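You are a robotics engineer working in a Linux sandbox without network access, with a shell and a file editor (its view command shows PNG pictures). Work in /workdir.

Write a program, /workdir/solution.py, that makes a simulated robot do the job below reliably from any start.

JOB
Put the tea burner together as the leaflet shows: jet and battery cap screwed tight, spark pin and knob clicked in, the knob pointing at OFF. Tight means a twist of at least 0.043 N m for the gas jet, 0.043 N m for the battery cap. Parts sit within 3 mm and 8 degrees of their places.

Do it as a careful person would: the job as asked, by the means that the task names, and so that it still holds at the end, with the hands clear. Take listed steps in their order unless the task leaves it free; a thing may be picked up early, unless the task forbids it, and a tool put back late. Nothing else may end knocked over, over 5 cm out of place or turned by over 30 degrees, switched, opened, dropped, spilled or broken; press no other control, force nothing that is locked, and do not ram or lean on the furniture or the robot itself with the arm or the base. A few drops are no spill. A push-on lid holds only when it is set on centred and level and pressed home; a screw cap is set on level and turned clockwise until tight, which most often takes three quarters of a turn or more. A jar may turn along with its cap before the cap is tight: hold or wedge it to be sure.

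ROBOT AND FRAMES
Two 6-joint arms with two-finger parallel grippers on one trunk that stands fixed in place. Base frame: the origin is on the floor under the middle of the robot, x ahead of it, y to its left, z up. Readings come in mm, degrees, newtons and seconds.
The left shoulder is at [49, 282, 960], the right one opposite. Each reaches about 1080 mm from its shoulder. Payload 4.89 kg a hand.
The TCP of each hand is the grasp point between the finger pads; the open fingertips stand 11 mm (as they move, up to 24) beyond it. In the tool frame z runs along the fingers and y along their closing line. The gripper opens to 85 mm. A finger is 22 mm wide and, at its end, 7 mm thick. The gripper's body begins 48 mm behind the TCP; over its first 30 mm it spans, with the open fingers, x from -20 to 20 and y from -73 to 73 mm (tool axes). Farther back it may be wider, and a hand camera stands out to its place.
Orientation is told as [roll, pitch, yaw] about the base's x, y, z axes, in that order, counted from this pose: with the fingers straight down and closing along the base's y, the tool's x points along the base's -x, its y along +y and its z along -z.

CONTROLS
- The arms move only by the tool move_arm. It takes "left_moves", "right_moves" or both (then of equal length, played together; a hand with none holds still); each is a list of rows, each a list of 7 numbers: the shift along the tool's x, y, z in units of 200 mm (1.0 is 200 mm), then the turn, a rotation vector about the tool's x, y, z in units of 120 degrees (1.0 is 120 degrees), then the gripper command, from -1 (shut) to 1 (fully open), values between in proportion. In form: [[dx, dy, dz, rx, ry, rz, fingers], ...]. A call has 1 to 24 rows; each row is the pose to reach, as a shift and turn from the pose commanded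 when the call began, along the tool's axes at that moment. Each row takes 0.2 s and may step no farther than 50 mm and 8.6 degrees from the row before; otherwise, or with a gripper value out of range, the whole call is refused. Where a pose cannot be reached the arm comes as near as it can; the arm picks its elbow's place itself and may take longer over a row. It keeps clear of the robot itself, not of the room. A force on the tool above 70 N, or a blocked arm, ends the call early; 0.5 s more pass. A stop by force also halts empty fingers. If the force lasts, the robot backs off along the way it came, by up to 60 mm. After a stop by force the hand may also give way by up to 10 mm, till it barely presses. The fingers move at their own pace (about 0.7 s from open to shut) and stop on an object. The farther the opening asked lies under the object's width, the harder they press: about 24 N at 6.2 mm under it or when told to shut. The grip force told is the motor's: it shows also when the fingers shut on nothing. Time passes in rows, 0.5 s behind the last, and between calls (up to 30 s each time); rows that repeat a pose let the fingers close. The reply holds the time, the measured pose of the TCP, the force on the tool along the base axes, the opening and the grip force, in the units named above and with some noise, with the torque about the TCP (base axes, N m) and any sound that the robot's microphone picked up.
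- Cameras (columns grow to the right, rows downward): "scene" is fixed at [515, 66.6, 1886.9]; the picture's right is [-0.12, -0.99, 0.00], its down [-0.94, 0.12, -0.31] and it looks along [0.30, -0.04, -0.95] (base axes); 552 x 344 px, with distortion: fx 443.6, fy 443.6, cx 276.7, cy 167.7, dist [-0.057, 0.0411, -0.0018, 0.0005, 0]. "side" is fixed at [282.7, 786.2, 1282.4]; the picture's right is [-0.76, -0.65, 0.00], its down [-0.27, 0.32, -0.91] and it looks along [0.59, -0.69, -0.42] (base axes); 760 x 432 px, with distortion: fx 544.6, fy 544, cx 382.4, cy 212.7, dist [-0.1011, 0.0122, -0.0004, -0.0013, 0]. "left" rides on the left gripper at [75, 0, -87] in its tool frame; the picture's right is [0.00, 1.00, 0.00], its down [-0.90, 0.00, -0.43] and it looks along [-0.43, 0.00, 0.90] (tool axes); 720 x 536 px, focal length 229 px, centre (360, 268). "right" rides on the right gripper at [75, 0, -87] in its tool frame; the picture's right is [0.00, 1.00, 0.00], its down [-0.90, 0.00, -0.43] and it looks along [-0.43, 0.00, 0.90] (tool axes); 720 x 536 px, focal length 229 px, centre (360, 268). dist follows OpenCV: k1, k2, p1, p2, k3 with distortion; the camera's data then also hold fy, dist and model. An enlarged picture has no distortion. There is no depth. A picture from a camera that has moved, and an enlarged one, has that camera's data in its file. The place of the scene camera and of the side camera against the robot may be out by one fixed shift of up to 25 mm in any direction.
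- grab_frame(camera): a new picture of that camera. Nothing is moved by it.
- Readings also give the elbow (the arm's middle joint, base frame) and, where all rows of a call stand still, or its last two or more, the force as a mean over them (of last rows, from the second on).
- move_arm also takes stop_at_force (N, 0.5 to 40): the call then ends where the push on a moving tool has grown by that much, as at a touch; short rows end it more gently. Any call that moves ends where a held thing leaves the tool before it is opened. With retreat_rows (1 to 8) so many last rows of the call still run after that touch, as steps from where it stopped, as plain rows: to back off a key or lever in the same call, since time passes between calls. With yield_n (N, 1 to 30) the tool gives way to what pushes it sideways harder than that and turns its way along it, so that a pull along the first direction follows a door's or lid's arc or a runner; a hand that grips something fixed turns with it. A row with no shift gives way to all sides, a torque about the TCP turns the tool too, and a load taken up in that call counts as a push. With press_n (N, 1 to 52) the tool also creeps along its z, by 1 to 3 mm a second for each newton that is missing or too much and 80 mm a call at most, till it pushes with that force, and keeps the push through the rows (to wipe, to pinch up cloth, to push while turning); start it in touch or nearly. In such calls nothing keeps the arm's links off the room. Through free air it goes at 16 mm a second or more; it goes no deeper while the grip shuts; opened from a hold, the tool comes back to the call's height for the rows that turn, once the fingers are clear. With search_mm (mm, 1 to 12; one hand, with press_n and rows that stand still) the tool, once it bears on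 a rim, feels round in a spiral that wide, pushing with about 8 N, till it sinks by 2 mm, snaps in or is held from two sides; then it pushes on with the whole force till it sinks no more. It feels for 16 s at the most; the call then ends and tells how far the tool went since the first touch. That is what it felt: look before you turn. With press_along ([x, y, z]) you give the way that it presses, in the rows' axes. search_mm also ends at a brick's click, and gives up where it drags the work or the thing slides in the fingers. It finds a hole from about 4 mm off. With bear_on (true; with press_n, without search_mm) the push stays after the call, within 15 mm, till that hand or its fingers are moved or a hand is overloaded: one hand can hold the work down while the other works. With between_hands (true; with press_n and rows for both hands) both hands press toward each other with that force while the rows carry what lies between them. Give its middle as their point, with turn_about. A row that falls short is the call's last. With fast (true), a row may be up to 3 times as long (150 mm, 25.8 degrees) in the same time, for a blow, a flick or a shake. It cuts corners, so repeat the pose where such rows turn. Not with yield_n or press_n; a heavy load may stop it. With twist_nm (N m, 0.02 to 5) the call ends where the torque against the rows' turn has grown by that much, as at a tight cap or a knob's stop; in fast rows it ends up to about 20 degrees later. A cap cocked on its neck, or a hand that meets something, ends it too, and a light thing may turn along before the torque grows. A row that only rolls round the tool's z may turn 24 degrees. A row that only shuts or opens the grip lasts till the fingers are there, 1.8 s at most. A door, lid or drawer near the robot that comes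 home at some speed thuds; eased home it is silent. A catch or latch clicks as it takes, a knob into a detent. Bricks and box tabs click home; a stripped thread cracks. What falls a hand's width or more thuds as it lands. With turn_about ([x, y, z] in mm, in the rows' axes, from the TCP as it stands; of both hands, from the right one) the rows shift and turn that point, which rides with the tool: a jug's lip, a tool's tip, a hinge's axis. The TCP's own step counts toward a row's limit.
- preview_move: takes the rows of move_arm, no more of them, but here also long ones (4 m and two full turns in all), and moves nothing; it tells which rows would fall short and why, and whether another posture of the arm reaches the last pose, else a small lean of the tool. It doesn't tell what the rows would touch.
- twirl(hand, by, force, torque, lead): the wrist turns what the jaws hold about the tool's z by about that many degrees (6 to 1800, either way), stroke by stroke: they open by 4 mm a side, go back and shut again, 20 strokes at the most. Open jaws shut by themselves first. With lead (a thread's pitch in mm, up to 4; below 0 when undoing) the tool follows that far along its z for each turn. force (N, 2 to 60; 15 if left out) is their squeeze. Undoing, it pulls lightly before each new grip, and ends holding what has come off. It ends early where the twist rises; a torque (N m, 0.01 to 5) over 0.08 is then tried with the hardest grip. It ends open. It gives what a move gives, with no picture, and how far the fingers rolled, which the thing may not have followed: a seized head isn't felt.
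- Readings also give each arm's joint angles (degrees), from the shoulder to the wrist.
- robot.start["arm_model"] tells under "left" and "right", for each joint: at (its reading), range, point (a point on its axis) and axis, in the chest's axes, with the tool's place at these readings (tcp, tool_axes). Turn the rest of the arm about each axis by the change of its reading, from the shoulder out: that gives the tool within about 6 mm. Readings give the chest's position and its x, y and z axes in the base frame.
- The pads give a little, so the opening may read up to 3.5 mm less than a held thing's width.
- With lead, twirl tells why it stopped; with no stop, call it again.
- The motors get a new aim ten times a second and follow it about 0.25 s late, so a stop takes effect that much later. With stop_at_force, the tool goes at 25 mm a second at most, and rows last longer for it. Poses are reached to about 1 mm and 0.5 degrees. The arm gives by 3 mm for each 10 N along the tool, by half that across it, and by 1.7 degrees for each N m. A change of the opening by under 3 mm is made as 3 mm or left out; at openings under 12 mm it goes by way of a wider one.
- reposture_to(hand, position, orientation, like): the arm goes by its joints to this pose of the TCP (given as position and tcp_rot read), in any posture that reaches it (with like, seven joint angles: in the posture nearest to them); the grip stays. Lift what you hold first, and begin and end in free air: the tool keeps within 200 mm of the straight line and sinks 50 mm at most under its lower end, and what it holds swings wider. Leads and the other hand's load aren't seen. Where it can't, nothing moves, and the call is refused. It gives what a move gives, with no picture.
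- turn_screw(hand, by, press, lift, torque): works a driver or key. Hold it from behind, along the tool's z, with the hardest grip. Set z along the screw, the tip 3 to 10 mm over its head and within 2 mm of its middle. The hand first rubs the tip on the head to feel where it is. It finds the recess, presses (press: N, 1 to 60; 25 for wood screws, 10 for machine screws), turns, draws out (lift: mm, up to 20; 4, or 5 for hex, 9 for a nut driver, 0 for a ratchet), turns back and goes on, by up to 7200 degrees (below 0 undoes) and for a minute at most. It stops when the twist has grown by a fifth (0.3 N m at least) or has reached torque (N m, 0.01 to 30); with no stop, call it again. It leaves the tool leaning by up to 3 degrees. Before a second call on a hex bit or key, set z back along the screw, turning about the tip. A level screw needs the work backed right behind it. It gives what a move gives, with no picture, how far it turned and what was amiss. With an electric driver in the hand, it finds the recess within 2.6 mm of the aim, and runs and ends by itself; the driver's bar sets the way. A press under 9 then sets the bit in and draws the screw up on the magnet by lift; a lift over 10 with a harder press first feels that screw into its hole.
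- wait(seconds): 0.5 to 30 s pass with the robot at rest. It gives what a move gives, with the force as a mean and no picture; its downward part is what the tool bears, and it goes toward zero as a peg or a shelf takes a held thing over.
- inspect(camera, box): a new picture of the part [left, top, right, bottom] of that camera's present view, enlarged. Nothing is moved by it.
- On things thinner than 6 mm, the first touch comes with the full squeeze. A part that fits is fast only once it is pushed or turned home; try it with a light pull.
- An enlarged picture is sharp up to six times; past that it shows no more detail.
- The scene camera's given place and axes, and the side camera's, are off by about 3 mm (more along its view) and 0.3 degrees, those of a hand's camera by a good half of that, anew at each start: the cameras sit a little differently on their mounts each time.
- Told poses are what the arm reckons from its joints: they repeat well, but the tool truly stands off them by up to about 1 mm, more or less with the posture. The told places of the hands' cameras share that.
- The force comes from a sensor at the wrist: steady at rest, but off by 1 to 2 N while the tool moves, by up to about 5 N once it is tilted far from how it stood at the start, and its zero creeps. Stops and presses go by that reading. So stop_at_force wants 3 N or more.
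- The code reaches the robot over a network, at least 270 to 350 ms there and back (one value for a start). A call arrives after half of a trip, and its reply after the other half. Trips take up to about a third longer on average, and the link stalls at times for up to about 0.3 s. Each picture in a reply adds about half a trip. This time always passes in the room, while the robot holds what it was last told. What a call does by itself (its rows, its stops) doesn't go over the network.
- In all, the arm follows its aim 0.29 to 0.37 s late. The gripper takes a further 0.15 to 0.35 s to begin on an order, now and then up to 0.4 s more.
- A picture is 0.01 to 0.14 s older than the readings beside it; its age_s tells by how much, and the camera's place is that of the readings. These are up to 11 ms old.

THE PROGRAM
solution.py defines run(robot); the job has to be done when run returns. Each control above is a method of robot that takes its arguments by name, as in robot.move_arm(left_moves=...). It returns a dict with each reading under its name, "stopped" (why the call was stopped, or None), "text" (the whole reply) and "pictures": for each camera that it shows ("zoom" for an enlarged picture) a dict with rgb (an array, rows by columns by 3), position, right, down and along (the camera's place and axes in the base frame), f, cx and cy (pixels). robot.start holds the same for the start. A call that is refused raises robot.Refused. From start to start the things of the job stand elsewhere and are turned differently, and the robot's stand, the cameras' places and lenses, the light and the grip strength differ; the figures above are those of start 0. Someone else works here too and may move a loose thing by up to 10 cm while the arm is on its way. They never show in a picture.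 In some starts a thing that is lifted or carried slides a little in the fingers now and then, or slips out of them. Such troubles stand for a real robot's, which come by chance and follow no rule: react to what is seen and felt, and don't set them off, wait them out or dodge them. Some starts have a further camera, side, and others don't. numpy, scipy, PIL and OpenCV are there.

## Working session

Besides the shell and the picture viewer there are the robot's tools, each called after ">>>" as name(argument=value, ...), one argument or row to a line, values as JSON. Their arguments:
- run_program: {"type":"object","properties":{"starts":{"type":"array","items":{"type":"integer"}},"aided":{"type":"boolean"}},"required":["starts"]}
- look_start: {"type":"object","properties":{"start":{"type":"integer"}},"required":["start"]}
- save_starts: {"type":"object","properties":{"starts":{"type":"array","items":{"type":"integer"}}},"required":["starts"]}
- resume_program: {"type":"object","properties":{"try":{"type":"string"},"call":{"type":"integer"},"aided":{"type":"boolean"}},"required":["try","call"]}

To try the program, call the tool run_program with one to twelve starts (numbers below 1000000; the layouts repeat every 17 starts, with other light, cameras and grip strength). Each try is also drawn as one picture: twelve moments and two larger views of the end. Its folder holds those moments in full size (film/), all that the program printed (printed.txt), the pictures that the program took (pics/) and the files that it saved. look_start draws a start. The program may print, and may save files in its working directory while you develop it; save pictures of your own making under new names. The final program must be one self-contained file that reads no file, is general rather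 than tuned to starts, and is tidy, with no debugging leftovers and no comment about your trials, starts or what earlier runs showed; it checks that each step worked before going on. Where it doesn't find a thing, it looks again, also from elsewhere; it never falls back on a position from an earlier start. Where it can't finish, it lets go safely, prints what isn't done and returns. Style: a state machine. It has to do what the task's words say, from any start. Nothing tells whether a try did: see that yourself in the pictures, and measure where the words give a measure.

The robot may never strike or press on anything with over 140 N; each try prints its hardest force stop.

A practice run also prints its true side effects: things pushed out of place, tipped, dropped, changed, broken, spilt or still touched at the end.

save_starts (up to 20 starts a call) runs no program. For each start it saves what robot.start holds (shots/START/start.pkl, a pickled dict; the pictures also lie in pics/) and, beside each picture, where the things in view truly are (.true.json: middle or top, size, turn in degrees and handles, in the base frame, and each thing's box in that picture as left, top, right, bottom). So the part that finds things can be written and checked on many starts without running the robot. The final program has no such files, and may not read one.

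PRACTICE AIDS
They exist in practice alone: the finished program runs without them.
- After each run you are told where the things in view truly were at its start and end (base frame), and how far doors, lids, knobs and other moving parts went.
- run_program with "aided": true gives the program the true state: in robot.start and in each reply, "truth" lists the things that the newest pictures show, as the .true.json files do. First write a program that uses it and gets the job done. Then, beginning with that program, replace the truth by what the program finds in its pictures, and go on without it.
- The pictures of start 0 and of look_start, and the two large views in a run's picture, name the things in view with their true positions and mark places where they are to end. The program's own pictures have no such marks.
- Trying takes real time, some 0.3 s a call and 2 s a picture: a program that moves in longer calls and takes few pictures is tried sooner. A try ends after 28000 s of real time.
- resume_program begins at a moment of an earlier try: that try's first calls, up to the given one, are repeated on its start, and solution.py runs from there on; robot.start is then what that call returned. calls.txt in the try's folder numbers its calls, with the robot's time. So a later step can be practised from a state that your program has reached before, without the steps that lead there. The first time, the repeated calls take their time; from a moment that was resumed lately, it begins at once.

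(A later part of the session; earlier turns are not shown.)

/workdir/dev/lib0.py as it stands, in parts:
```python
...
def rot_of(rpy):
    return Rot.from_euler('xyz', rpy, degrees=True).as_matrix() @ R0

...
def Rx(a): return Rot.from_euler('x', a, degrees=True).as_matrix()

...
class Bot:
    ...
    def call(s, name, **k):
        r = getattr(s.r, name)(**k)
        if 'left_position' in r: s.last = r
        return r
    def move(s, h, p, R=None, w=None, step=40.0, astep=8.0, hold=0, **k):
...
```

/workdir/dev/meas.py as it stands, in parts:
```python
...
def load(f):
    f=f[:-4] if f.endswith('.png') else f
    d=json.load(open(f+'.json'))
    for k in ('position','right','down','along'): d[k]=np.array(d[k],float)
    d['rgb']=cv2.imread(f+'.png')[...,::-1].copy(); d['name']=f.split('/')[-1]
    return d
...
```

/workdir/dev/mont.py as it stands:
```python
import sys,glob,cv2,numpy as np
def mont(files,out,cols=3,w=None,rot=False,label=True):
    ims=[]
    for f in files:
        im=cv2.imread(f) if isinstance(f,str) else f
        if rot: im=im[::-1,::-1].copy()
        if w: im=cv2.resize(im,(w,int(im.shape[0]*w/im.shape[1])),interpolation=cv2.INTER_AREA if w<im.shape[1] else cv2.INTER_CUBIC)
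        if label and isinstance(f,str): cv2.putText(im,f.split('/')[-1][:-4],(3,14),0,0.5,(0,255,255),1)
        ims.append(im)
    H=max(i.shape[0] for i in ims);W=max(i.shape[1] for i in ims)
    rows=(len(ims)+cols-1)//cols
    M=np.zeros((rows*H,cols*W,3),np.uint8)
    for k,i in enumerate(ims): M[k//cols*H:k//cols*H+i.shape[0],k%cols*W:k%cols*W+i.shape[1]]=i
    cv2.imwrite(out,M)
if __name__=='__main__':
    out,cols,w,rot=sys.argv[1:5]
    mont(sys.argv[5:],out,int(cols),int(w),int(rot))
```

View /tmp/a.png

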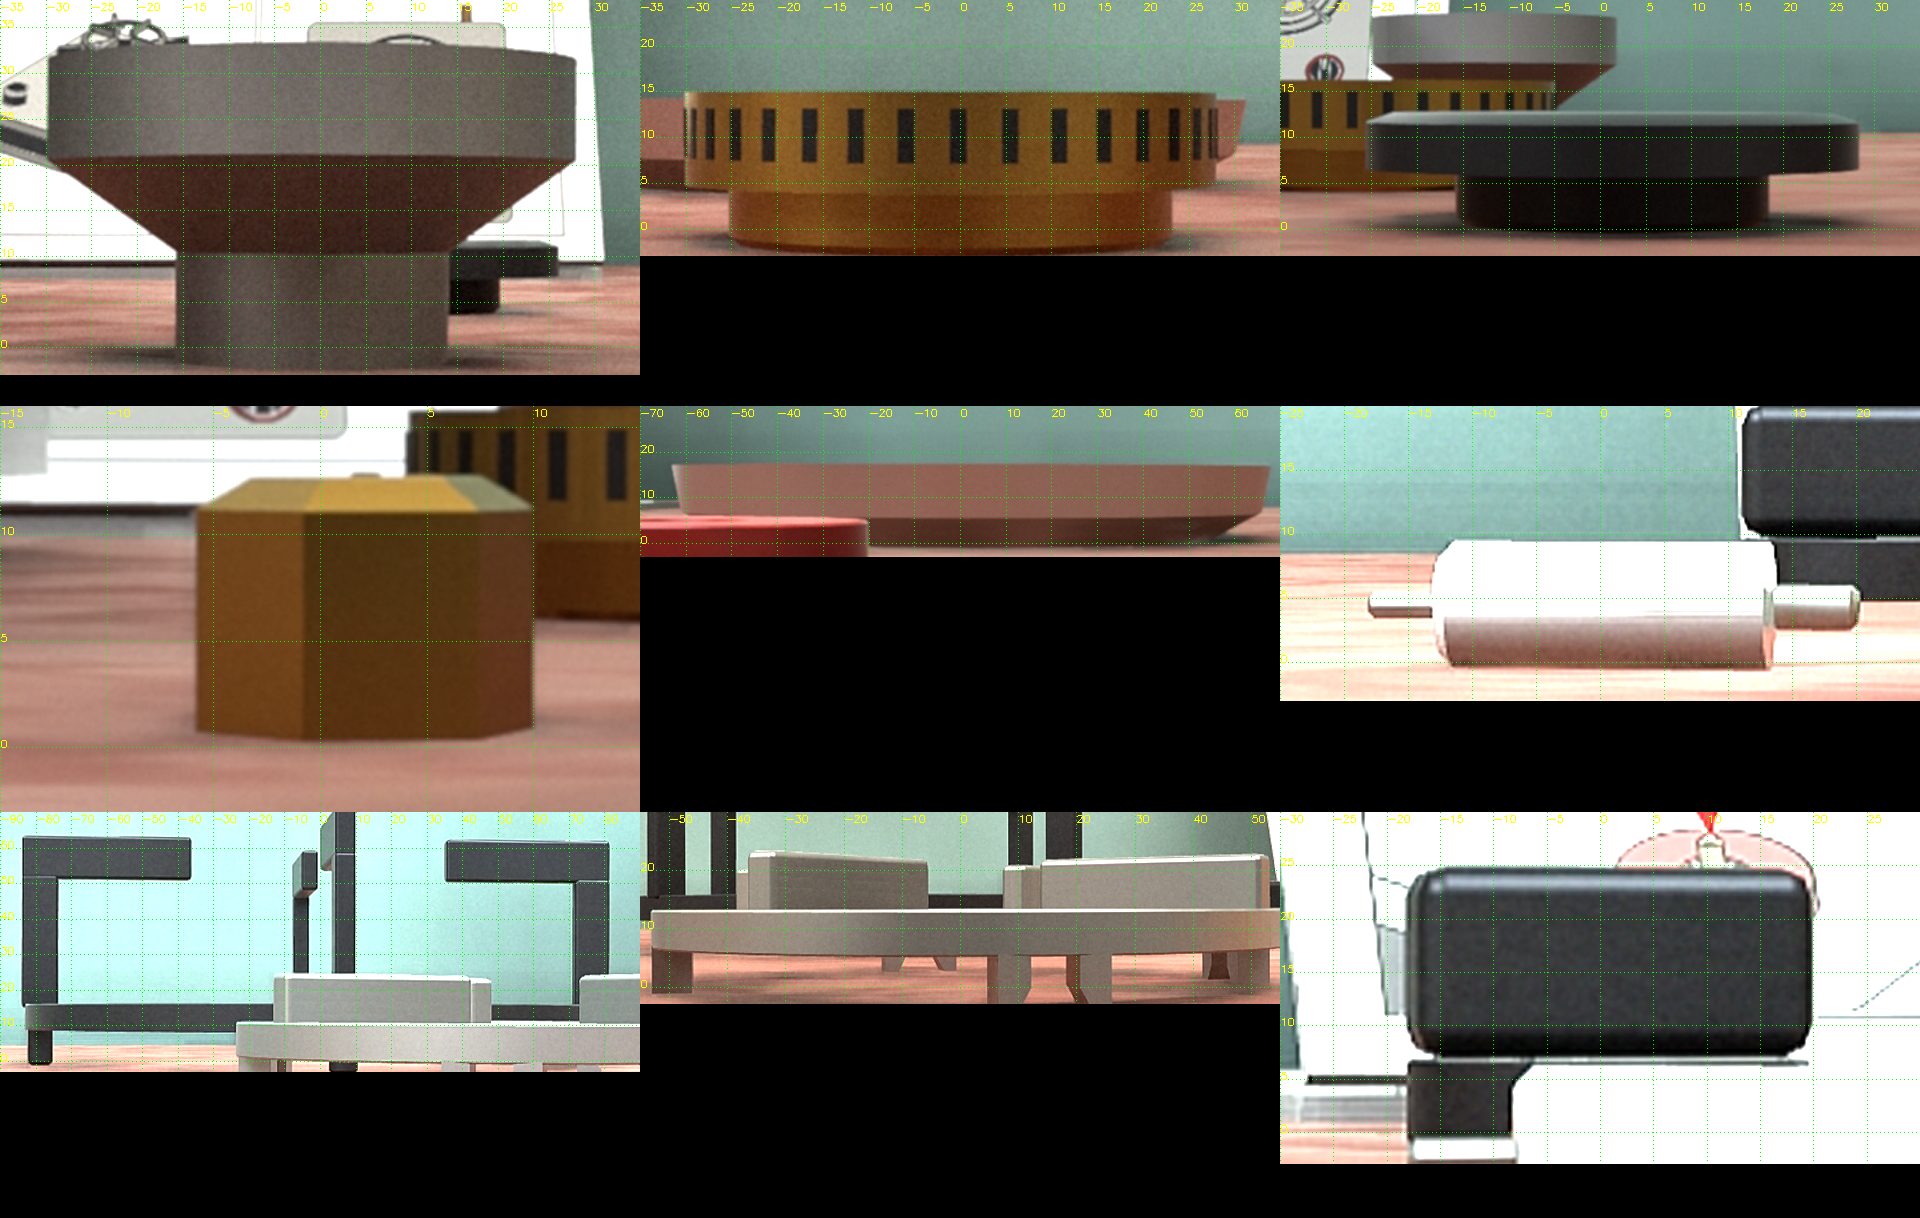

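```bash
cd /workdir/dev; cat > p1_geometry.py <<'E'
"""Puts the tea burner together as its leaflet shows.

Lengths are in mm, angles in degrees, and a pose is a 4 x 4 matrix in the base frame.
"""
import math

import cv2
import numpy as np
from scipy.spatial.transform import Rotation

# ---------------------------------------------------------------- poses

UP = np.array([0.0, 0.0, 1.0])
FINGERS_DOWN = np.diag([-1.0, 1.0, -1.0, 1.0])


def shift(x=0.0, y=0.0, z=0.0):
    pose = np.eye(4)
    pose[:3, 3] = x, y, z
    return pose


def turn(x=0.0, y=0.0, z=0.0):
    """The pose turned by this rotation vector."""
    pose = np.eye(4)
    pose[:3, :3] = cv2.Rodrigues(np.radians([x, y, z]).astype(float))[0]
    return pose


def turn_of(pose):
    return np.degrees(Rotation.from_matrix(pose[:3, :3]).as_rotvec())


def inv(pose):
    return np.linalg.inv(pose)


def moved(pose, points):
    return np.asarray(points, float) @ pose[:3, :3].T + pose[:3, 3]


def turned_about(pose, point, rotation):
    return shift(*point) @ rotation @ shift(*-np.asarray(point, float)) @ pose


def norm(vector):
    return float(np.linalg.norm(vector))


def unit(vectors):
    vectors = np.asarray(vectors, float)
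    return vectors / (np.linalg.norm(vectors, axis=-1, keepdims=True) + 1e-12)


def wrap(angle, period=360.0):
    return (angle + period / 2) % period - period / 2


def heading(vector):
    return math.degrees(math.atan2(vector[1], vector[0]))


def angle_between(a, b):
    return math.degrees(math.acos(np.clip(unit(a) @ unit(b), -1.0, 1.0)))


def tilt_of(pose):
    return angle_between(pose[:3, 2], UP)


def swing(a, b):
    """The shortest turn that takes direction a to direction b."""
    axis = np.cross(a, b)
    if norm(axis) < 1e-9:
        axis = np.cross(a, [0.6, 0.8, 0.0])
    return turn(*unit(axis) * angle_between(a, b))


E
cat > p2_shapes.py <<'E'
# ---------------------------------------------------------------- shapes

TABLE, BLACK, GREY, BRASS, RED, WOOD, BLUE, OTHER, UNSEEN = range(9)


class Shape:
    """A solid as surface points with their paint, sharp edges, and round walls."""

    def __init__(self, *pieces):
        self.points = np.zeros((0, 3))
        self.paint = np.zeros(0, int)
        self.edges = np.zeros((0, 3))
        self.tangents = np.zeros((0, 3))
        self.walls = []
        for piece in pieces:
            self.add(piece.points, piece.paint, piece.edges, piece.tangents, piece.walls)

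    def add(self, points=(), paint=0, edges=(), tangents=(), walls=()):
        points = np.reshape(points, (-1, 3))
        self.points = np.vstack([self.points, points])
        self.paint = np.concatenate([self.paint, np.broadcast_to(paint, len(points))])
        self.edges = np.vstack([self.edges, np.reshape(edges, (-1, 3))])
        self.tangents = np.vstack([self.tangents, np.reshape(tangents, (-1, 3))])
        self.walls += list(walls)
        return self

    def at(self, pose):
        walls = [(pose @ frame, a, b) for frame, a, b in self.walls]
        return Shape().add(moved(pose, self.points), self.paint, moved(pose, self.edges),
                           self.tangents @ pose[:3, :3].T, walls)

    def around(self, *angles):
        return Shape(*[self.at(turn(z=a)) for a in angles])

    def where(self, keep):
        on_face, on_edge = keep(self.points), keep(self.edges)
        return Shape().add(self.points[on_face], self.paint[on_face], self.edges[on_edge],
                           self.tangents[on_edge], self.walls)

    def without_edges(self):
        return Shape().add(self.points, self.paint)

    def outline(self, eye):
        """Edge points and tangents as seen from eye, with the sides of round walls."""
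        edges, tangents = [self.edges], [self.tangents]
        for frame, (r0, z0), (r1, z1) in self.walls:
            ex, ey, ez = moved(inv(frame), eye)
            cosine = (r0 + (r1 - r0) * (ez - z0) / (z1 - z0)) / max(math.hypot(ex, ey), 1e-6)
            if abs(cosine) >= 1:
                continue
            for side in (-1, 1):
                a = math.atan2(ey, ex) + side * math.acos(cosine)
                ends = moved(frame, [[r * math.cos(a), r * math.sin(a), z] for r, z in ((r0, z0), (r1, z1))])
                line = spaced(ends[0], ends[1], 1.0)
                edges.append(line)
                tangents.append(np.tile(unit(ends[1] - ends[0]), (len(line), 1)))
        return np.vstack(edges), np.vstack(tangents)


def spaced(a, b, step):
    a, b = np.asarray(a, float), np.asarray(b, float)
    count = max(1, math.ceil(norm(b - a) / step))
    return a + np.outer((np.arange(count) + 0.5) / count, b - a)


def circle(radius, z, step):
    a = np.linspace(0, 2 * np.pi, max(8, math.ceil(2 * np.pi * radius / step)), endpoint=False)
    return np.stack([radius * np.cos(a), radius * np.sin(a), np.full(len(a), float(z))], 1)


def lathe(paint, *profile, step=0.7):
    """A profile of (radius, height) corners turned round z; an outer wall runs upward."""
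    shape = Shape()
    for a, b in zip(profile, profile[1:]):
        shape.add(np.vstack([circle(r, z, step) for r, z in [a, *spaced(a, b, step), b]]), paint)
        if b[1] > a[1] + 1.5:
            shape.add(walls=[(np.eye(4), a, b)])
    for r, z in dict.fromkeys(profile):
        if r > 0:
            rim = circle(r, z, 1.0)
            shape.add(edges=rim, tangents=unit(np.cross(UP, rim)))
    return shape


def prism(paint, corners, z0, z1, step=0.7, upright_edges=True):
    """A convex outline, counterclockwise, drawn up from z0 to z1."""
    shape = Shape()
    corners = np.array(corners, float)
    low, high = corners.min(0), corners.max(0)
    face = np.stack(np.meshgrid(*[spaced([a], [b], step)[:, 0] for a, b in zip(low, high)]), -1).reshape(-1, 2)
    heights = np.linspace(z0, z1, math.ceil((z1 - z0) / step) + 1)
    for a, b in zip(corners, np.roll(corners, -1, 0)):
        face = face[(face - a) @ [a[1] - b[1], b[0] - a[0]] >= 0]
        side = np.vstack([a, spaced(a, b, step)])
        shape.add(np.column_stack([np.tile(side, (len(heights), 1)), np.repeat(heights, len(side))]), paint)
        lines = [((*a, z), (*b, z)) for z in (z0, z1)] + [((*a, z0), (*a, z1))] * upright_edges
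        for start, end in lines:
            line = spaced(start, end, 1.0)
            shape.add(edges=line, tangents=np.tile(unit(np.subtract(end, start)), (len(line), 1)))
    for z in (z0, z1):
        shape.add(np.column_stack([face, np.full(len(face), float(z))]), paint)
    return shape


def box(paint, x0, x1, y0, y1, z0, z1, step=0.7):
    return prism(paint, [(x0, y0), (x1, y0), (x1, y1), (x0, y1)], z0, z1, step)


def hexagon(across_flats):
    return [moved(turn(z=a), [across_flats / math.sqrt(3), 0, 0])[:2] for a in range(30, 390, 60)]


def rounded(x0, x1, y0, y1, radius):
    middles = [(x1 - radius, y1 - radius), (x0 + radius, y1 - radius),
               (x0 + radius, y0 + radius), (x1 - radius, y0 + radius)]
    return [moved(shift(*m) @ turn(z=90 * k + a), [radius, 0, 0])[:2]
            for k, m in enumerate(middles) for a in (0, 30, 60, 90)]


E
cat > p3_parts.py <<'E'
# ---------------------------------------------------------------- the things of the job
# Each shape stands on z = 0. The body's origin is under its burner, and x points to its back.

DECK = 70.0
PIN_SOCKET = (36.0, 0.0)
VALVE = (-134.0, -60.0)
BATTERY_TUBE = (-134.0, 65.0)
DIAGONALS = (45, 135, 225, 315)

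BODY = Shape(
    prism(GREY, rounded(-169, 101, -115, 115, 14), 8, DECK, 1.4, upright_edges=False),
    Shape(
        lathe(GREY, (15.5, 0), (15.5, 2), (14.7, 3), (9, 3)),
        lathe(BRASS, (9, 3), (9, 12), (8, 13), (3, 13), (3, 17), (2, 18), (0, 18)),
        lathe(BLACK, (6.5, 0), (6.5, 8), (2.6, 8), (2, 7)).at(shift(*PIN_SOCKET)),
        lathe(GREY, (7.5, 0), (7.5, 5), (4.5, 5), (4, 1)).at(shift(77)).around(*DIAGONALS),
        lathe(GREY, (8, 0), (8, 7), (7, 8), (3, 8)).at(shift(*VALVE)),
        lathe(BRASS, (3, 8), (3, 19), (2, 20), (0, 20)).at(shift(*VALVE)),
        lathe(BLACK, (11, 0), (11, 12), (9, 12), (7.8, 11), (7.8, 0)).at(shift(*BATTERY_TUBE)),
    ).at(shift(z=DECK)))

SHAPES = {
    'body': BODY,
    'gas jet': Shape(prism(BRASS, hexagon(14), 0, 10), prism(BRASS, hexagon(9), 10, 11.5).where(lambda p: p[:, 2] > 11.4)),
    'drip ring': Shape(
        lathe(GREY, (53, 0), (63.5, 5.5), (65.5, 16), (63.3, 16), (62, 7), (52, 2), (16.6, 2))
        .where(lambda p: np.hypot(p[:, 0] - PIN_SOCKET[0], p[:, 1]) > 7.3),
        lathe(GREY, (7.3, 2), (7.3, 1.9)).at(shift(*PIN_SOCKET))),
    'spark pin': Shape(
        lathe(GREY, (0, 0), (1.75, 0), (1.75, 7), (5, 7), (5, 32), (4, 33), (1, 33), (1, 39), (0, 39))),
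    'burner cup': lathe(GREY, (9.5, 0), (15, 0), (15, 11.5), (29, 21), (29, 33), (25.5, 33), (24.7, 26), (9.5, 26), (9.5, 0)),
    'flame ring': lathe(BRASS, (17.7, 0), (24.2, 0), (24.2, 6), (29, 6), (29, 16), (18.7, 16), (17.7, 15), (17.7, 0)),
    'burner cap': lathe(BLACK, (0, 0), (17.2, 0), (17.2, 6), (27, 6), (27, 11), (0, 12)),
    'pan support': Shape(
        lathe(BLACK, (73.5, 9), (80.5, 9), (80.5, 16), (73.5, 16), (73.5, 9)),
        Shape(lathe(BLACK, (0, 0), (3.3, 0), (3.3, 9)).at(shift(77)), box(BLACK, 72, 82, -2.5, 2.5, 16, 52),
              box(BLACK, 37, 82, -2.5, 2.5, 52, 64)).around(*DIAGONALS)),
    'trivet': Shape(
        lathe(GREY, (45, 7), (52, 7), (52, 13), (45, 13), (45, 7)),
        box(GREY, 15.5, 51, -2.3, 2.3, 11, 21).around(0, 90, 180, 270),
        Shape(box(GREY, 45, 52, 3.5, 8, 0, 7), box(GREY, 45, 52, -8, -3.5, 0, 7)).around(*DIAGONALS)),
    'knob collar': lathe(RED, (8.5, 0), (24, 0), (24, 8), (9.3, 8), (8.5, 7), (8.5, 0)),
    'gas knob': Shape(lathe(BLACK, (0, 0), (19, 0), (19, 8), (0, 8)), box(BLACK, -19, 19, -6, 6, 8, 25),
                      box(GREY, 3, 17, -1.5, 1.5, 25.9, 26)),
    'battery': Shape(lathe(BLUE, (0, 0), (7.1, 0), (7.1, 34)), lathe(RED, (7.1, 34), (7.1, 49), (2.7, 49)),
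                     lathe(GREY, (2.7, 49), (2.7, 50), (0, 50))),
    'battery cap': lathe(BLACK, (11.5, 0), (15, 0), (15, 22), (13, 24), (0, 24)),
    'block': Shape(box(WOOD, -50, 50, -25, 25, 0, 22).where(lambda p: np.hypot(p[:, 0] + 26, p[:, 1]) > 7.5),
                   lathe(OTHER, (7.5, 22), (7.5, 21.9)).at(shift(-26)), lathe(OTHER, (2.4, 22), (2.4, 21.9)).at(shift(26))),
}


E
cat > p4_vision.py <<'E'
# ---------------------------------------------------------------- fitting shapes to pictures

class View:
    """A picture with its camera; the camera's x is right, y is down and z is along."""

    def __init__(self, picture, correction=(0.0, 0.0, 0.0)):
        self.rgb = np.ascontiguousarray(picture['rgb'])
        self.height, self.width = self.rgb.shape[:2]
        self.focal = float(picture['f'])
        self.centre = np.array([picture['cx'] - 0.5, picture['cy'] - 0.5])
        self.axes = np.array([picture['right'], picture['down'], picture['along']], float)
        self.eye = np.array(picture['position'], float) + correction
        self.tone = np.log(cv2.GaussianBlur(self.rgb.astype(np.float32), (0, 0), 0.8) + 20)
        self.blockers = np.zeros((0, 3))

    def project(self, points):
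        """Pixels and depths of points."""
        local = (points - self.eye) @ self.axes.T
        depth = np.maximum(local[..., 2], 1.0)
        return self.centre + self.focal * local[..., :2] / depth[..., None], depth

    def inside(self, pixels, margin=0):
        return np.all((pixels >= margin) & (pixels <= [self.width - 1 - margin, self.height - 1 - margin]), -1)

    def depth_test(self, solids, points, slack=2.5, spread=0):
        """Which points have none of the solids' points in front of them."""
        pixels, depth = self.project(points)
        cell = max(self.focal / np.median(depth), 1.0)
        size = (np.array([self.width, self.height]) / cell).astype(int) + 1
        nearest = np.full(size[::-1], 1e6, np.float32)
        for cloud, grow in solids:
            at, far = self.project(cloud)
            keep = self.inside(at) & (far > 1)
            at = (at[keep] / cell).astype(int)
            layer = np.full_like(nearest, 1e6)
            np.minimum.at(layer, (at[:, 1], at[:, 0]), far[keep].astype(np.float32))
            nearest = np.minimum(nearest, cv2.erode(layer, np.ones((2 * grow + 1,) * 2, np.uint8)))
        at = np.clip((pixels / cell).astype(int), 0, size - 1)
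        return self.inside(pixels, 4) & (depth < nearest[at[:, 1], at[:, 0]] + slack)


class EdgeScan:
    """The strength of the picture's edges along the normal of each visible model edge."""

    def __init__(self, view, points, tangents, pivot, motions, reach):
        pixels, depth = view.project(points)
        along = (view.project(points + 0.1 * tangents)[0] - pixels) * 10
        normals = unit(along)[:, ::-1] * [1, -1]
        self.scale = view.focal / np.median(depth)
        self.step = max(0.5, self.scale / 8)
        self.half = int(reach * self.scale / self.step) + 8
        self.offsets = np.arange(-self.half, self.half + 1) * self.step
        grid = (pixels[:, None] + self.offsets[None, :, None] * normals[:, None]).astype(np.float32)
        tone = cv2.remap(view.tone, grid[..., 0], grid[..., 1], cv2.INTER_LINEAR, borderMode=cv2.BORDER_REPLICATE)
        lag = max(1, round(1.0 / self.step))
        slope = np.linalg.norm(np.roll(tone, -lag, 1) - np.roll(tone, lag, 1), axis=2)
        slope[:, :lag] = slope[:, -lag:] = 0
        side = 3 * lag
        ridge = np.maximum(slope - 0.5 * np.minimum(np.roll(slope, side, 1), np.roll(slope, -side, 1)), 0)
        self.strength = (ridge ** 2 / (ridge ** 2 + 0.15 ** 2)).astype(np.float32)
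        peak = (slope > np.roll(slope, 1, 1)) & (slope >= np.roll(slope, -1, 1))
        before, after = np.roll(slope, 1, 1), np.roll(slope, -1, 1)
        self.peak_weight = self.strength * peak
        self.peak_at = self.offsets + self.step * peak * (after - before) / (2 * np.maximum(2 * slope - before - after, 1e-6))
        velocity = [m[:3] + np.cross(np.radians(m[3:]), points - pivot) for m in motions]
        self.gain = np.stack([((view.project(points + 0.05 * v)[0] - pixels) * normals).sum(1) * 20 for v in velocity], 1)

    def scores(self, trials, blur):
        """Mean edge strength for each row of trial motions."""
        width = 2 * int(blur * self.scale / self.step) + 1
        strength = cv2.blur(cv2.dilate(self.peak_weight, np.ones((1, width), np.uint8)), (width, 1))
        at = np.clip(np.rint(trials @ self.gain.T / self.step).astype(int) + self.half, 0, 2 * self.half)
        return strength[np.arange(len(strength)), at].mean(1)

    def pull(self, motion, softness):
        """For each edge point, how firmly and to what offset the picture draws it."""
        sigma = max(softness * self.scale, 0.6)
        weight = self.peak_weight * np.exp(-0.5 * ((self.peak_at - (self.gain @ motion)[:, None]) / sigma) ** 2)
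        total = weight.sum(1)
        return total / (total + 0.15) / sigma ** 2, (weight * self.peak_at).sum(1) / (total + 1e-9), total


def motions_of(frame=np.eye(4), **spreads):
    """Free motions along (x, y, z) and about (a, b, c) a frame's axes, each as long as its expected size."""
    rows = np.zeros((len(spreads), 6))
    for row, (name, spread) in zip(rows, spreads.items()):
        k = 'xyzabc'.index(name)
        row[k // 3 * 3:k // 3 * 3 + 3] = frame[:3, k % 3] * spread
    return rows


def fit_shape(view, shape, pose, motions, hidden_by=(), search=None, pivot=None, most=700):
    """Moves a shape by the free motions till its edges lie on the picture's.

    The first `search` motions are tried over their whole range before all are refined.
    Returns the pose and the share of the visible edges that the picture bears out.
    """
    pivot = moved(pose, shape.points.mean(0)) if pivot is None else pivot
    radius = np.linalg.norm(moved(pose, shape.edges) - pivot, axis=1).mean()
    travel = np.linalg.norm(motions[:, :3], axis=1) + np.radians(np.linalg.norm(motions[:, 3:], axis=1)) * radius
    total = np.zeros(len(motions))

    def posed(amounts):
        motion = amounts @ motions
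        return shift(*motion[:3]) @ turned_about(pose, pivot, turn(*motion[3:]))

    def scan(reach):
        now = posed(total)
        edges, tangents = shape.outline(moved(inv(now), view.eye))
        edges, tangents = moved(now, edges), tangents @ now[:3, :3].T
        solids = [(moved(now, shape.points), 0), (view.blockers, 2)] + [(cloud, 1) for cloud in hidden_by]
        seen = view.depth_test(solids, edges) & (np.abs((unit(edges - view.eye) * tangents).sum(1)) < 0.95)
        seen = np.flatnonzero(seen)
        seen = seen[np.linspace(0, len(seen) - 1, min(most, len(seen))).astype(int)]
        if len(seen) < 20:
            return None
        return EdgeScan(view, edges[seen], tangents[seen], pivot + (total @ motions)[:3], motions, reach)

    span = 1.0
    while search and span * travel[:search].max() > 0.8:
        edges = scan(span * norm(travel[:search]))
        if edges is None:
            return pose, 0.0
        count = {1: 12, 2: 12, 3: 7}.get(search, 3)
        grain = max(span * travel[:search].max() / count, 0.4)
        axes = [np.linspace(-span, span, 2 * math.ceil(span * t / grain) + 1) for t in travel[:search]]
        trials = np.stack(np.meshgrid(*axes), -1).reshape(-1, search)
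        trials = np.pad(trials, ((0, 0), (0, len(motions) - search)))
        score = edges.scores(trials, grain * 0.6) - 0.01 * ((trials + total) ** 2).sum(1)
        total += trials[score.argmax()]
        span *= 0.35 if grain > 0.4 else 0.0
    for softness in ((0.8, 0.5), (0.35, 0.25)):
        edges = scan(3.0)
        if edges is None:
            return pose, 0.0
        step = np.zeros(len(motions))
        for soft in np.repeat(softness, 8):
            weight, target, found = edges.pull(step, soft)
            weight = weight * min(1.0, 40 / len(weight))
            normal = edges.gain.T @ (edges.gain * weight[:, None]) + np.eye(len(motions))
            step = np.linalg.solve(normal, edges.gain.T @ (weight * target) - total)
        total += step
    return posed(total), float(np.minimum(edges.pull(step, 0.4)[2], 1).mean())


E
cat > build.sh <<'E'
cd /workdir/dev; cat p[0-9]*.py > core.py
E
cat > dv.py <<'E'
import os,time,sys
os.system('sh /workdir/dev/build.sh')
from meas import load,top_rect
from mont import mont
from core import *
def overlay(view,items,crop=None,out=640,gain=1.3):
    P=np.vstack([moved(p,s.edges) for s,p in items]); uv=view.project(P)[0]; uv=uv[view.inside(uv)]
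    if crop is None:
        lo,hi=uv.min(0),uv.max(0); c=(lo+hi)/2; r=(hi-lo).max()/2*1.15+4
    else: c,r=np.array(crop[:2]),crop[2]
    k=out/2/r
    M=np.array([[-k,0,out/2+k*c[0]],[0,-k,out/2+k*c[1]]])
    im=cv2.warpAffine(np.clip(view.rgb[...,::-1]*gain,0,255).astype(np.uint8),M,(out,out),flags=cv2.INTER_CUBIC)
    for s,p in items:
        e,t=s.outline(moved(inv(p),view.eye)); e=moved(p,e)
        vis=view.depth_test([(moved(q,x.points),0) for x,q in items]+[(view.blockers,2)],e)
        for u in view.project(e[vis])[0]@M[:,:2].T+M[:,2]:
            cv2.circle(im,(int(u[0]*16),int(u[1]*16)),12,(0,255,0),-1,cv2.LINE_AA,4)
    return im
def pstr(p): return '[%.1f %.1f %.1f] yaw %.1f tilt %.1f'%(*p[:3,3],heading(p[:3,0]),tilt_of(p))
E
cat > t1.py <<'E'
from dv import *
z=lambda n:View(load('/workdir/runs/004_start0/pics/%03d_zoom'%n))
jobs=[('drip ring',[16],853,-374,-81),('burner cup',[22,25],955,-142,0),('flame ring',[28,31],819,-124,0),('burner cap',[34,37],850,-230,0),('knob collar',[40,43],706,-282,0),('gas jet',[46,49],763,-181,-120),
('pan support',[54,56],1040,400,1),('trivet',[60,62],858,390,-70),('gas knob',[66,68],900,252,82),('battery cap',[72,74],845,197,0),('block',[84,86],743,254,-11),('battery',[92],700,120,0),('spark pin',[78,80],754,219,161)]
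ims=[]
for n,ids,x,y,a in jobs:
    for i in ids:
        v=z(i); p=shift(x,y,740)@turn(z=a)
        if n=='spark pin': p=shift(x,y,745)@turn(z=a)@turn(y=90)@shift(z=-19.5)
        t=time.time()
        q,s=fit_shape(v,SHAPES[n],p,motions_of(x=6,y=6,c=8,z=0.5),search=3)
        print(n,i,pstr(q),round(s,2),round(time.time()-t,2))
        ims.append(overlay(v,[(SHAPES[n],q)],out=480))
mont(ims[:12],'/tmp/a.png',4);mont(ims[12:],'/tmp/b.png',4)
E
python3 t1.py
```

```text
drip ring 16 [855.8 -374.7 738.5] yaw -80.7 tilt 0.0 0.73 0.1
burner cup 22 [956.7 -143.1 740.3] yaw -0.0 tilt 0.0 0.73 0.05
burner cup 25 [957.3 -143.1 740.4] yaw -0.0 tilt 0.0 0.47 0.04
flame ring 28 [821.6 -124.5 741.0] yaw -0.0 tilt 0.0 0.79 0.04
flame ring 31 [821.7 -124.6 740.7] yaw -0.0 tilt 0.0 0.74 0.04
burner cap 34 [852.5 -231.5 740.1] yaw 0.0 tilt 0.0 0.83 0.02
burner cap 37 [852.9 -231.6 740.2] yaw -0.0 tilt 0.0 0.83 0.02
knob collar 40 [709.2 -282.5 739.7] yaw -0.0 tilt 0.0 0.77 0.02
knob collar 43 [709.9 -282.5 739.7] yaw -0.0 tilt 0.0 0.74 0.02
gas jet 46 [765.1 -181.7 740.4] yaw -120.2 tilt 0.0 0.77 0.01
gas jet 49 [765.6 -181.9 740.6] yaw -120.8 tilt 0.0 0.68 0.01
pan support 54 [1039.6 399.6 740.4] yaw 0.7 tilt 0.0 0.39 0.06
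pan support 56 [1039.1 399.2 741.5] yaw 0.4 tilt 0.0 0.48 0.06
trivet 60 [859.4 389.2 740.3] yaw -70.5 tilt 0.0 0.68 0.08
trivet 62 [858.2 389.2 740.1] yaw -70.6 tilt 0.0 0.58 0.06
gas knob 66 [900.8 251.6 739.3] yaw 81.5 tilt 0.0 0.74 0.02
gas knob 68 [901.2 251.4 739.5] yaw 81.2 tilt 0.0 0.68 0.02
battery cap 72 [845.6 195.8 739.6] yaw -0.0 tilt 0.0 0.83 0.01
battery cap 74 [846.6 195.7 739.2] yaw 0.0 tilt 0.0 0.85 0.01
block 84 [744.5 253.7 740.1] yaw -10.7 tilt 0.0 0.98 0.04
block 86 [743.9 253.2 740.0] yaw -10.6 tilt 0.0 0.86 0.05
battery 92 [701.6 118.6 739.2] yaw 0.0 tilt 0.0 0.9 0.01
spark pin 78 [773.7 211.8 745.0] yaw 161.3 tilt 90.0 0.81 0.01
spark pin 80 [773.0 211.6 745.1] yaw 161.2 tilt 90.0 0.85 0.01
```

View /tmp/a.png

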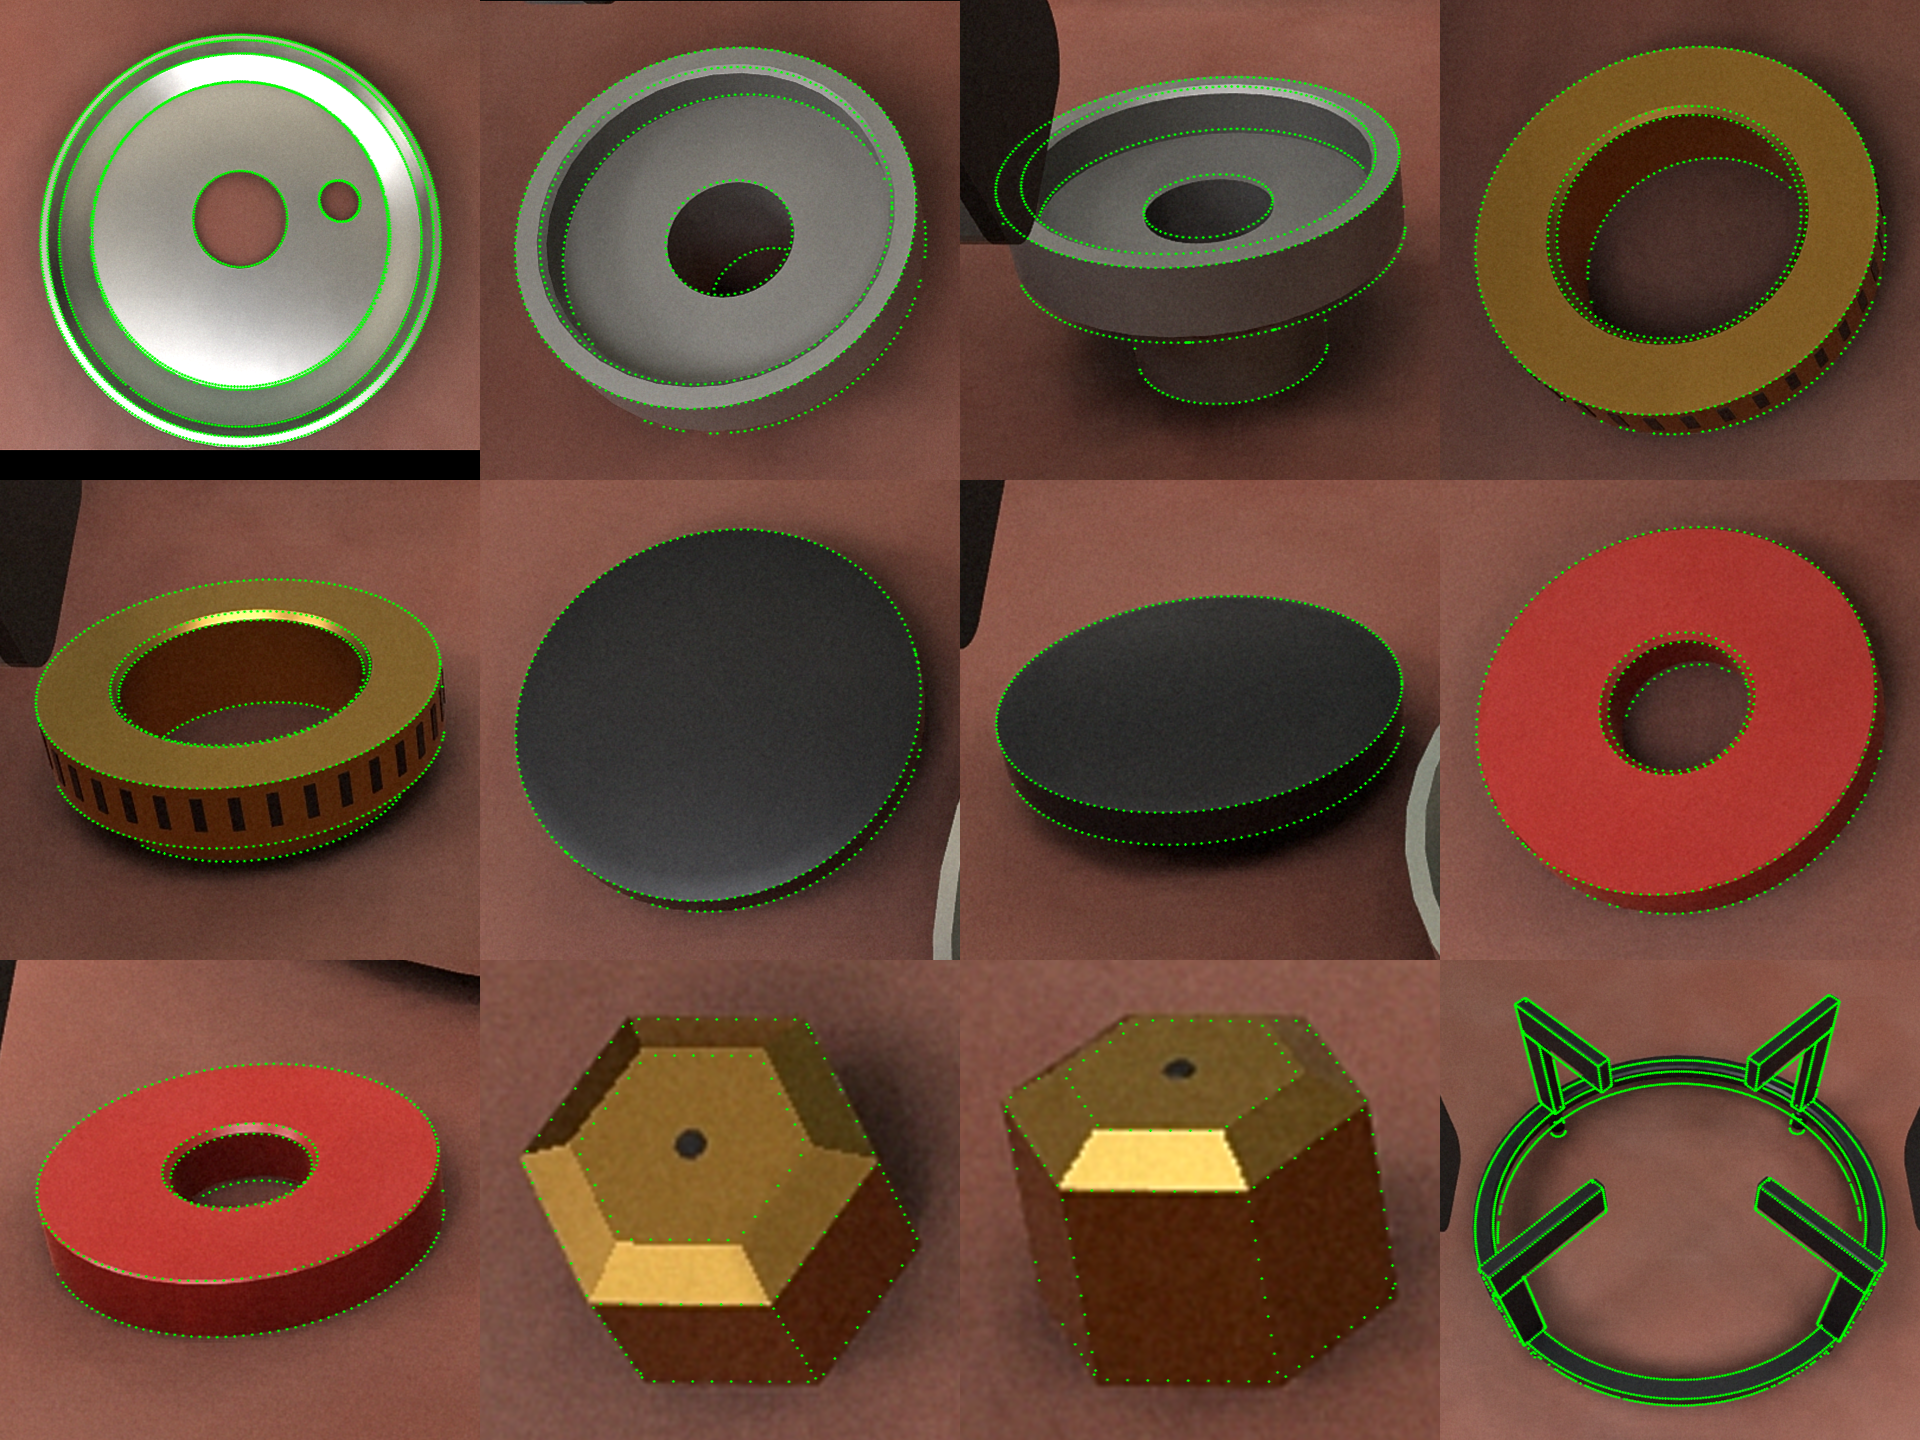

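View /tmp/b.png

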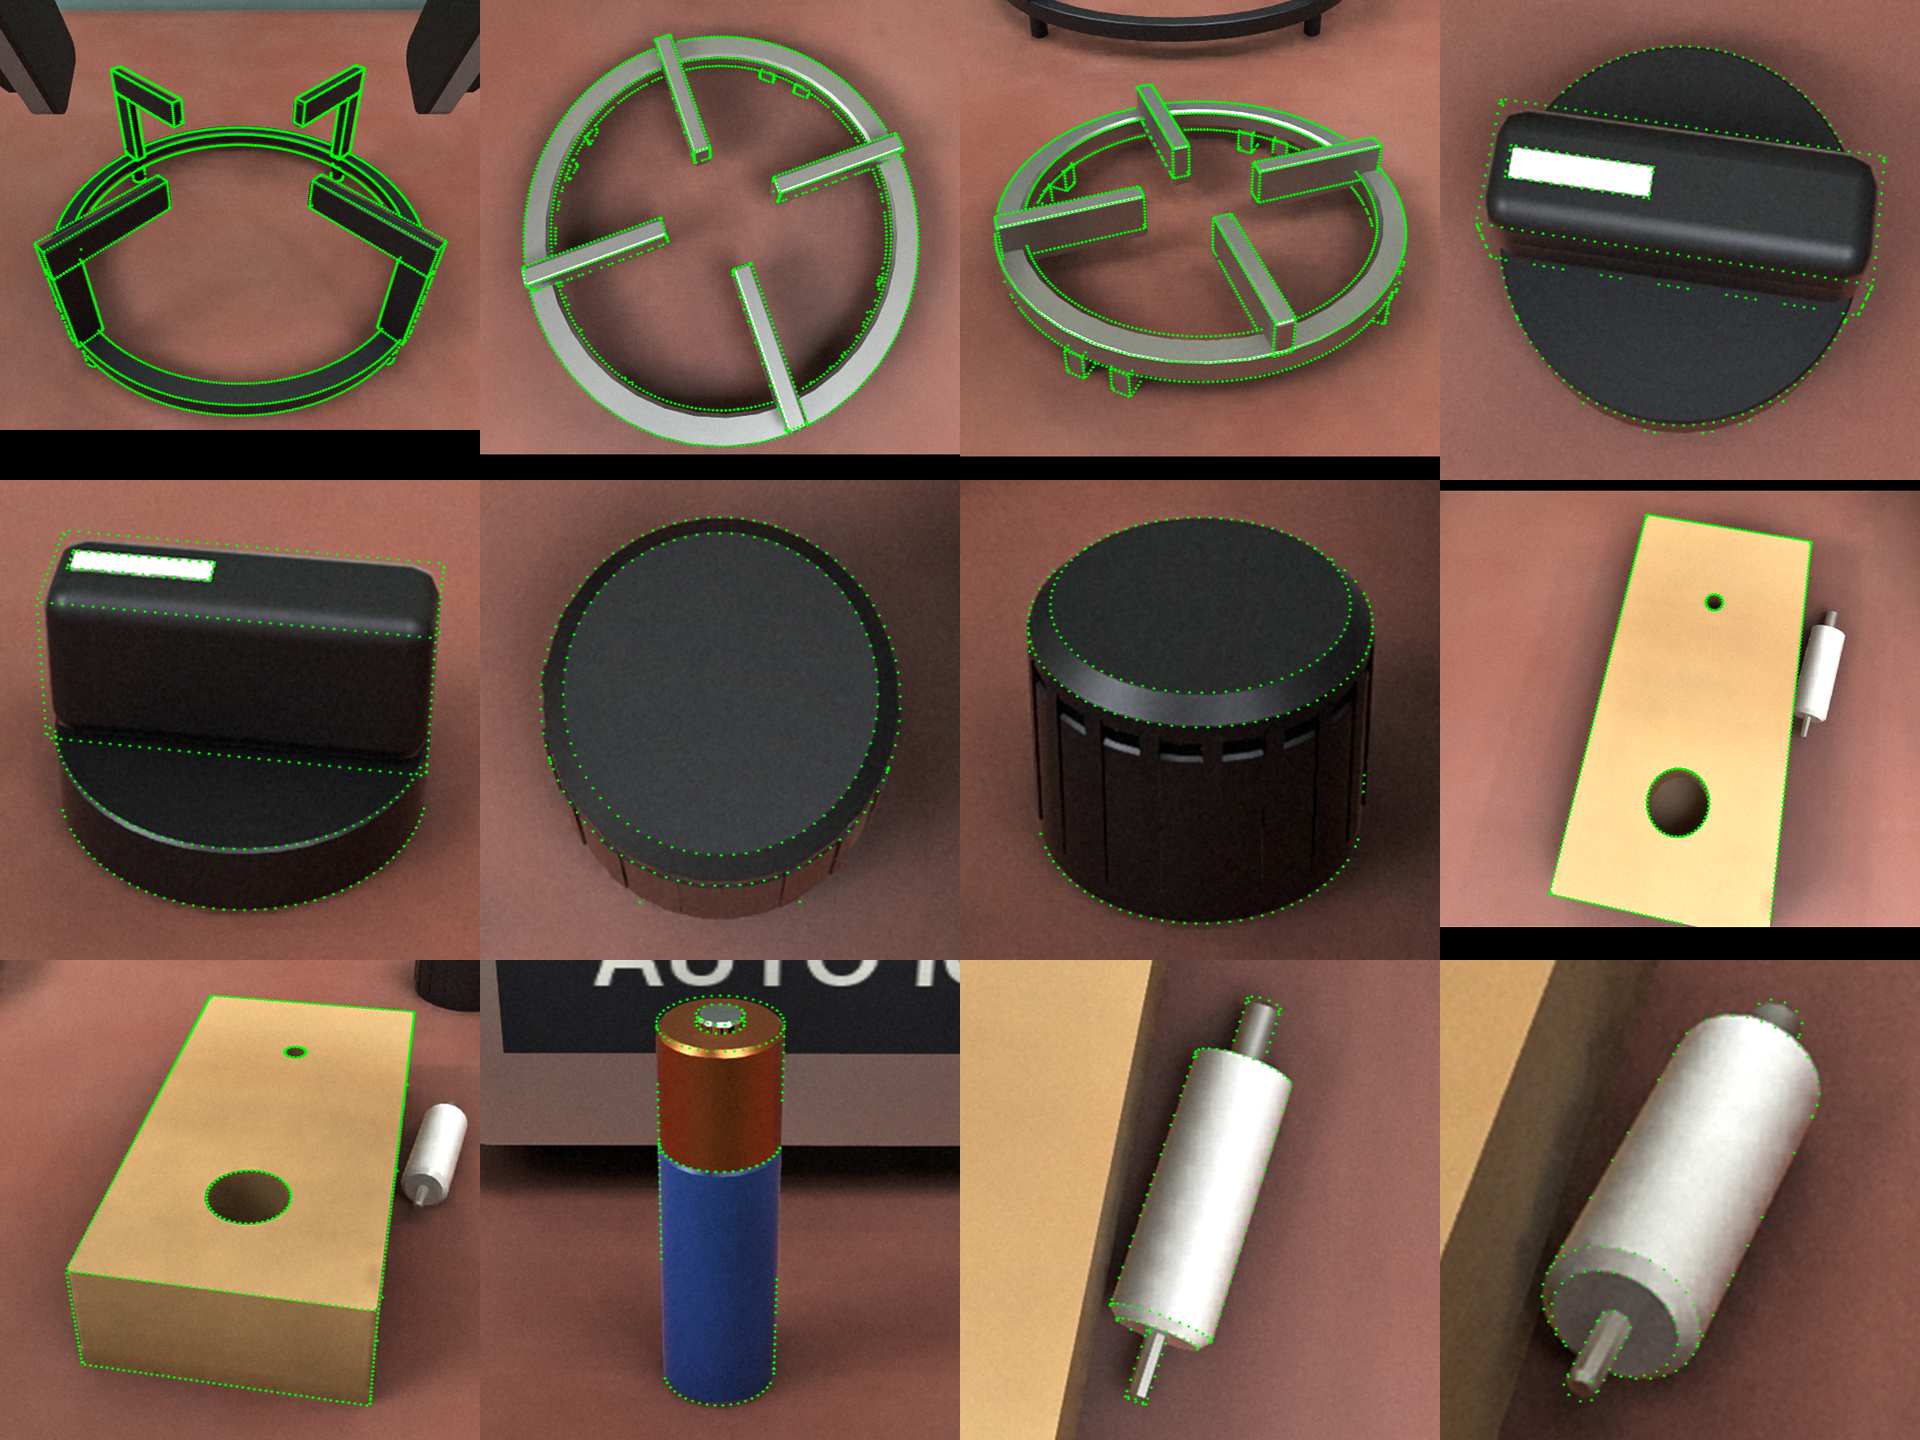

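```bash
cd /workdir/dev; cat > e5.py <<'E'
def run(robot):
    b = Bot(robot)
    T = {t['name']: t for t in robot.start['truth']}
    def pr(r, h): print(r['time'], r[h + '_position'], r[h + '_tcp_rot'], r[h + '_wrist_force'], r[h + '_torque'], r[h + '_grip_width'], r[h + '_gripper_force'], r['stopped'])
    h = 'right'
    pr(b.move(h, [760, -620, 860], rot_of([0, 0, 0])), h)
    pr(b.call('wait', seconds=0.5), h)
    b.call('inspect', camera=h, box=[200, 200, 520, 438])
    for w in (50, 12, 0):
        pr(b.move(h, [760, -620, 860], w=w), h)
        b.call('inspect', camera=h, box=[280, 240, 440, 359])
    pr(b.move(h, [760, -620, 780]), h)
    pr(b.move(h, [760, -620, 760], stop_at_force=4, step=2), h)
    pr(b.call('wait', seconds=0.5), h)
    pr(b.move(h, [760, -620, 780], w=85, hold=3), h)
    pr(b.move(h, [760, -620, 757]), h)
    pr(b.move(h, [760, -620, 745], stop_at_force=4, step=1), h)
    pr(b.call('wait', seconds=0.5), h)
    pr(b.move(h, [650, -200, 1000]), h)
    r = b.move('left', [650, 60, 1060], Rx(-60) @ rot_of([0, 0, 90]))
    pr(r, 'left'); print(r['text'])
    b.call('grab_frame', camera='left')
    b.move(h, [650, -200, 1000], rot_of([0, 0, 90]), w=10)
    b.call('grab_frame', camera='left')
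    b.call('grab_frame', camera='side')
E
cat lib0.py e5.py > ../solution.py
```

```text
(no output)
```

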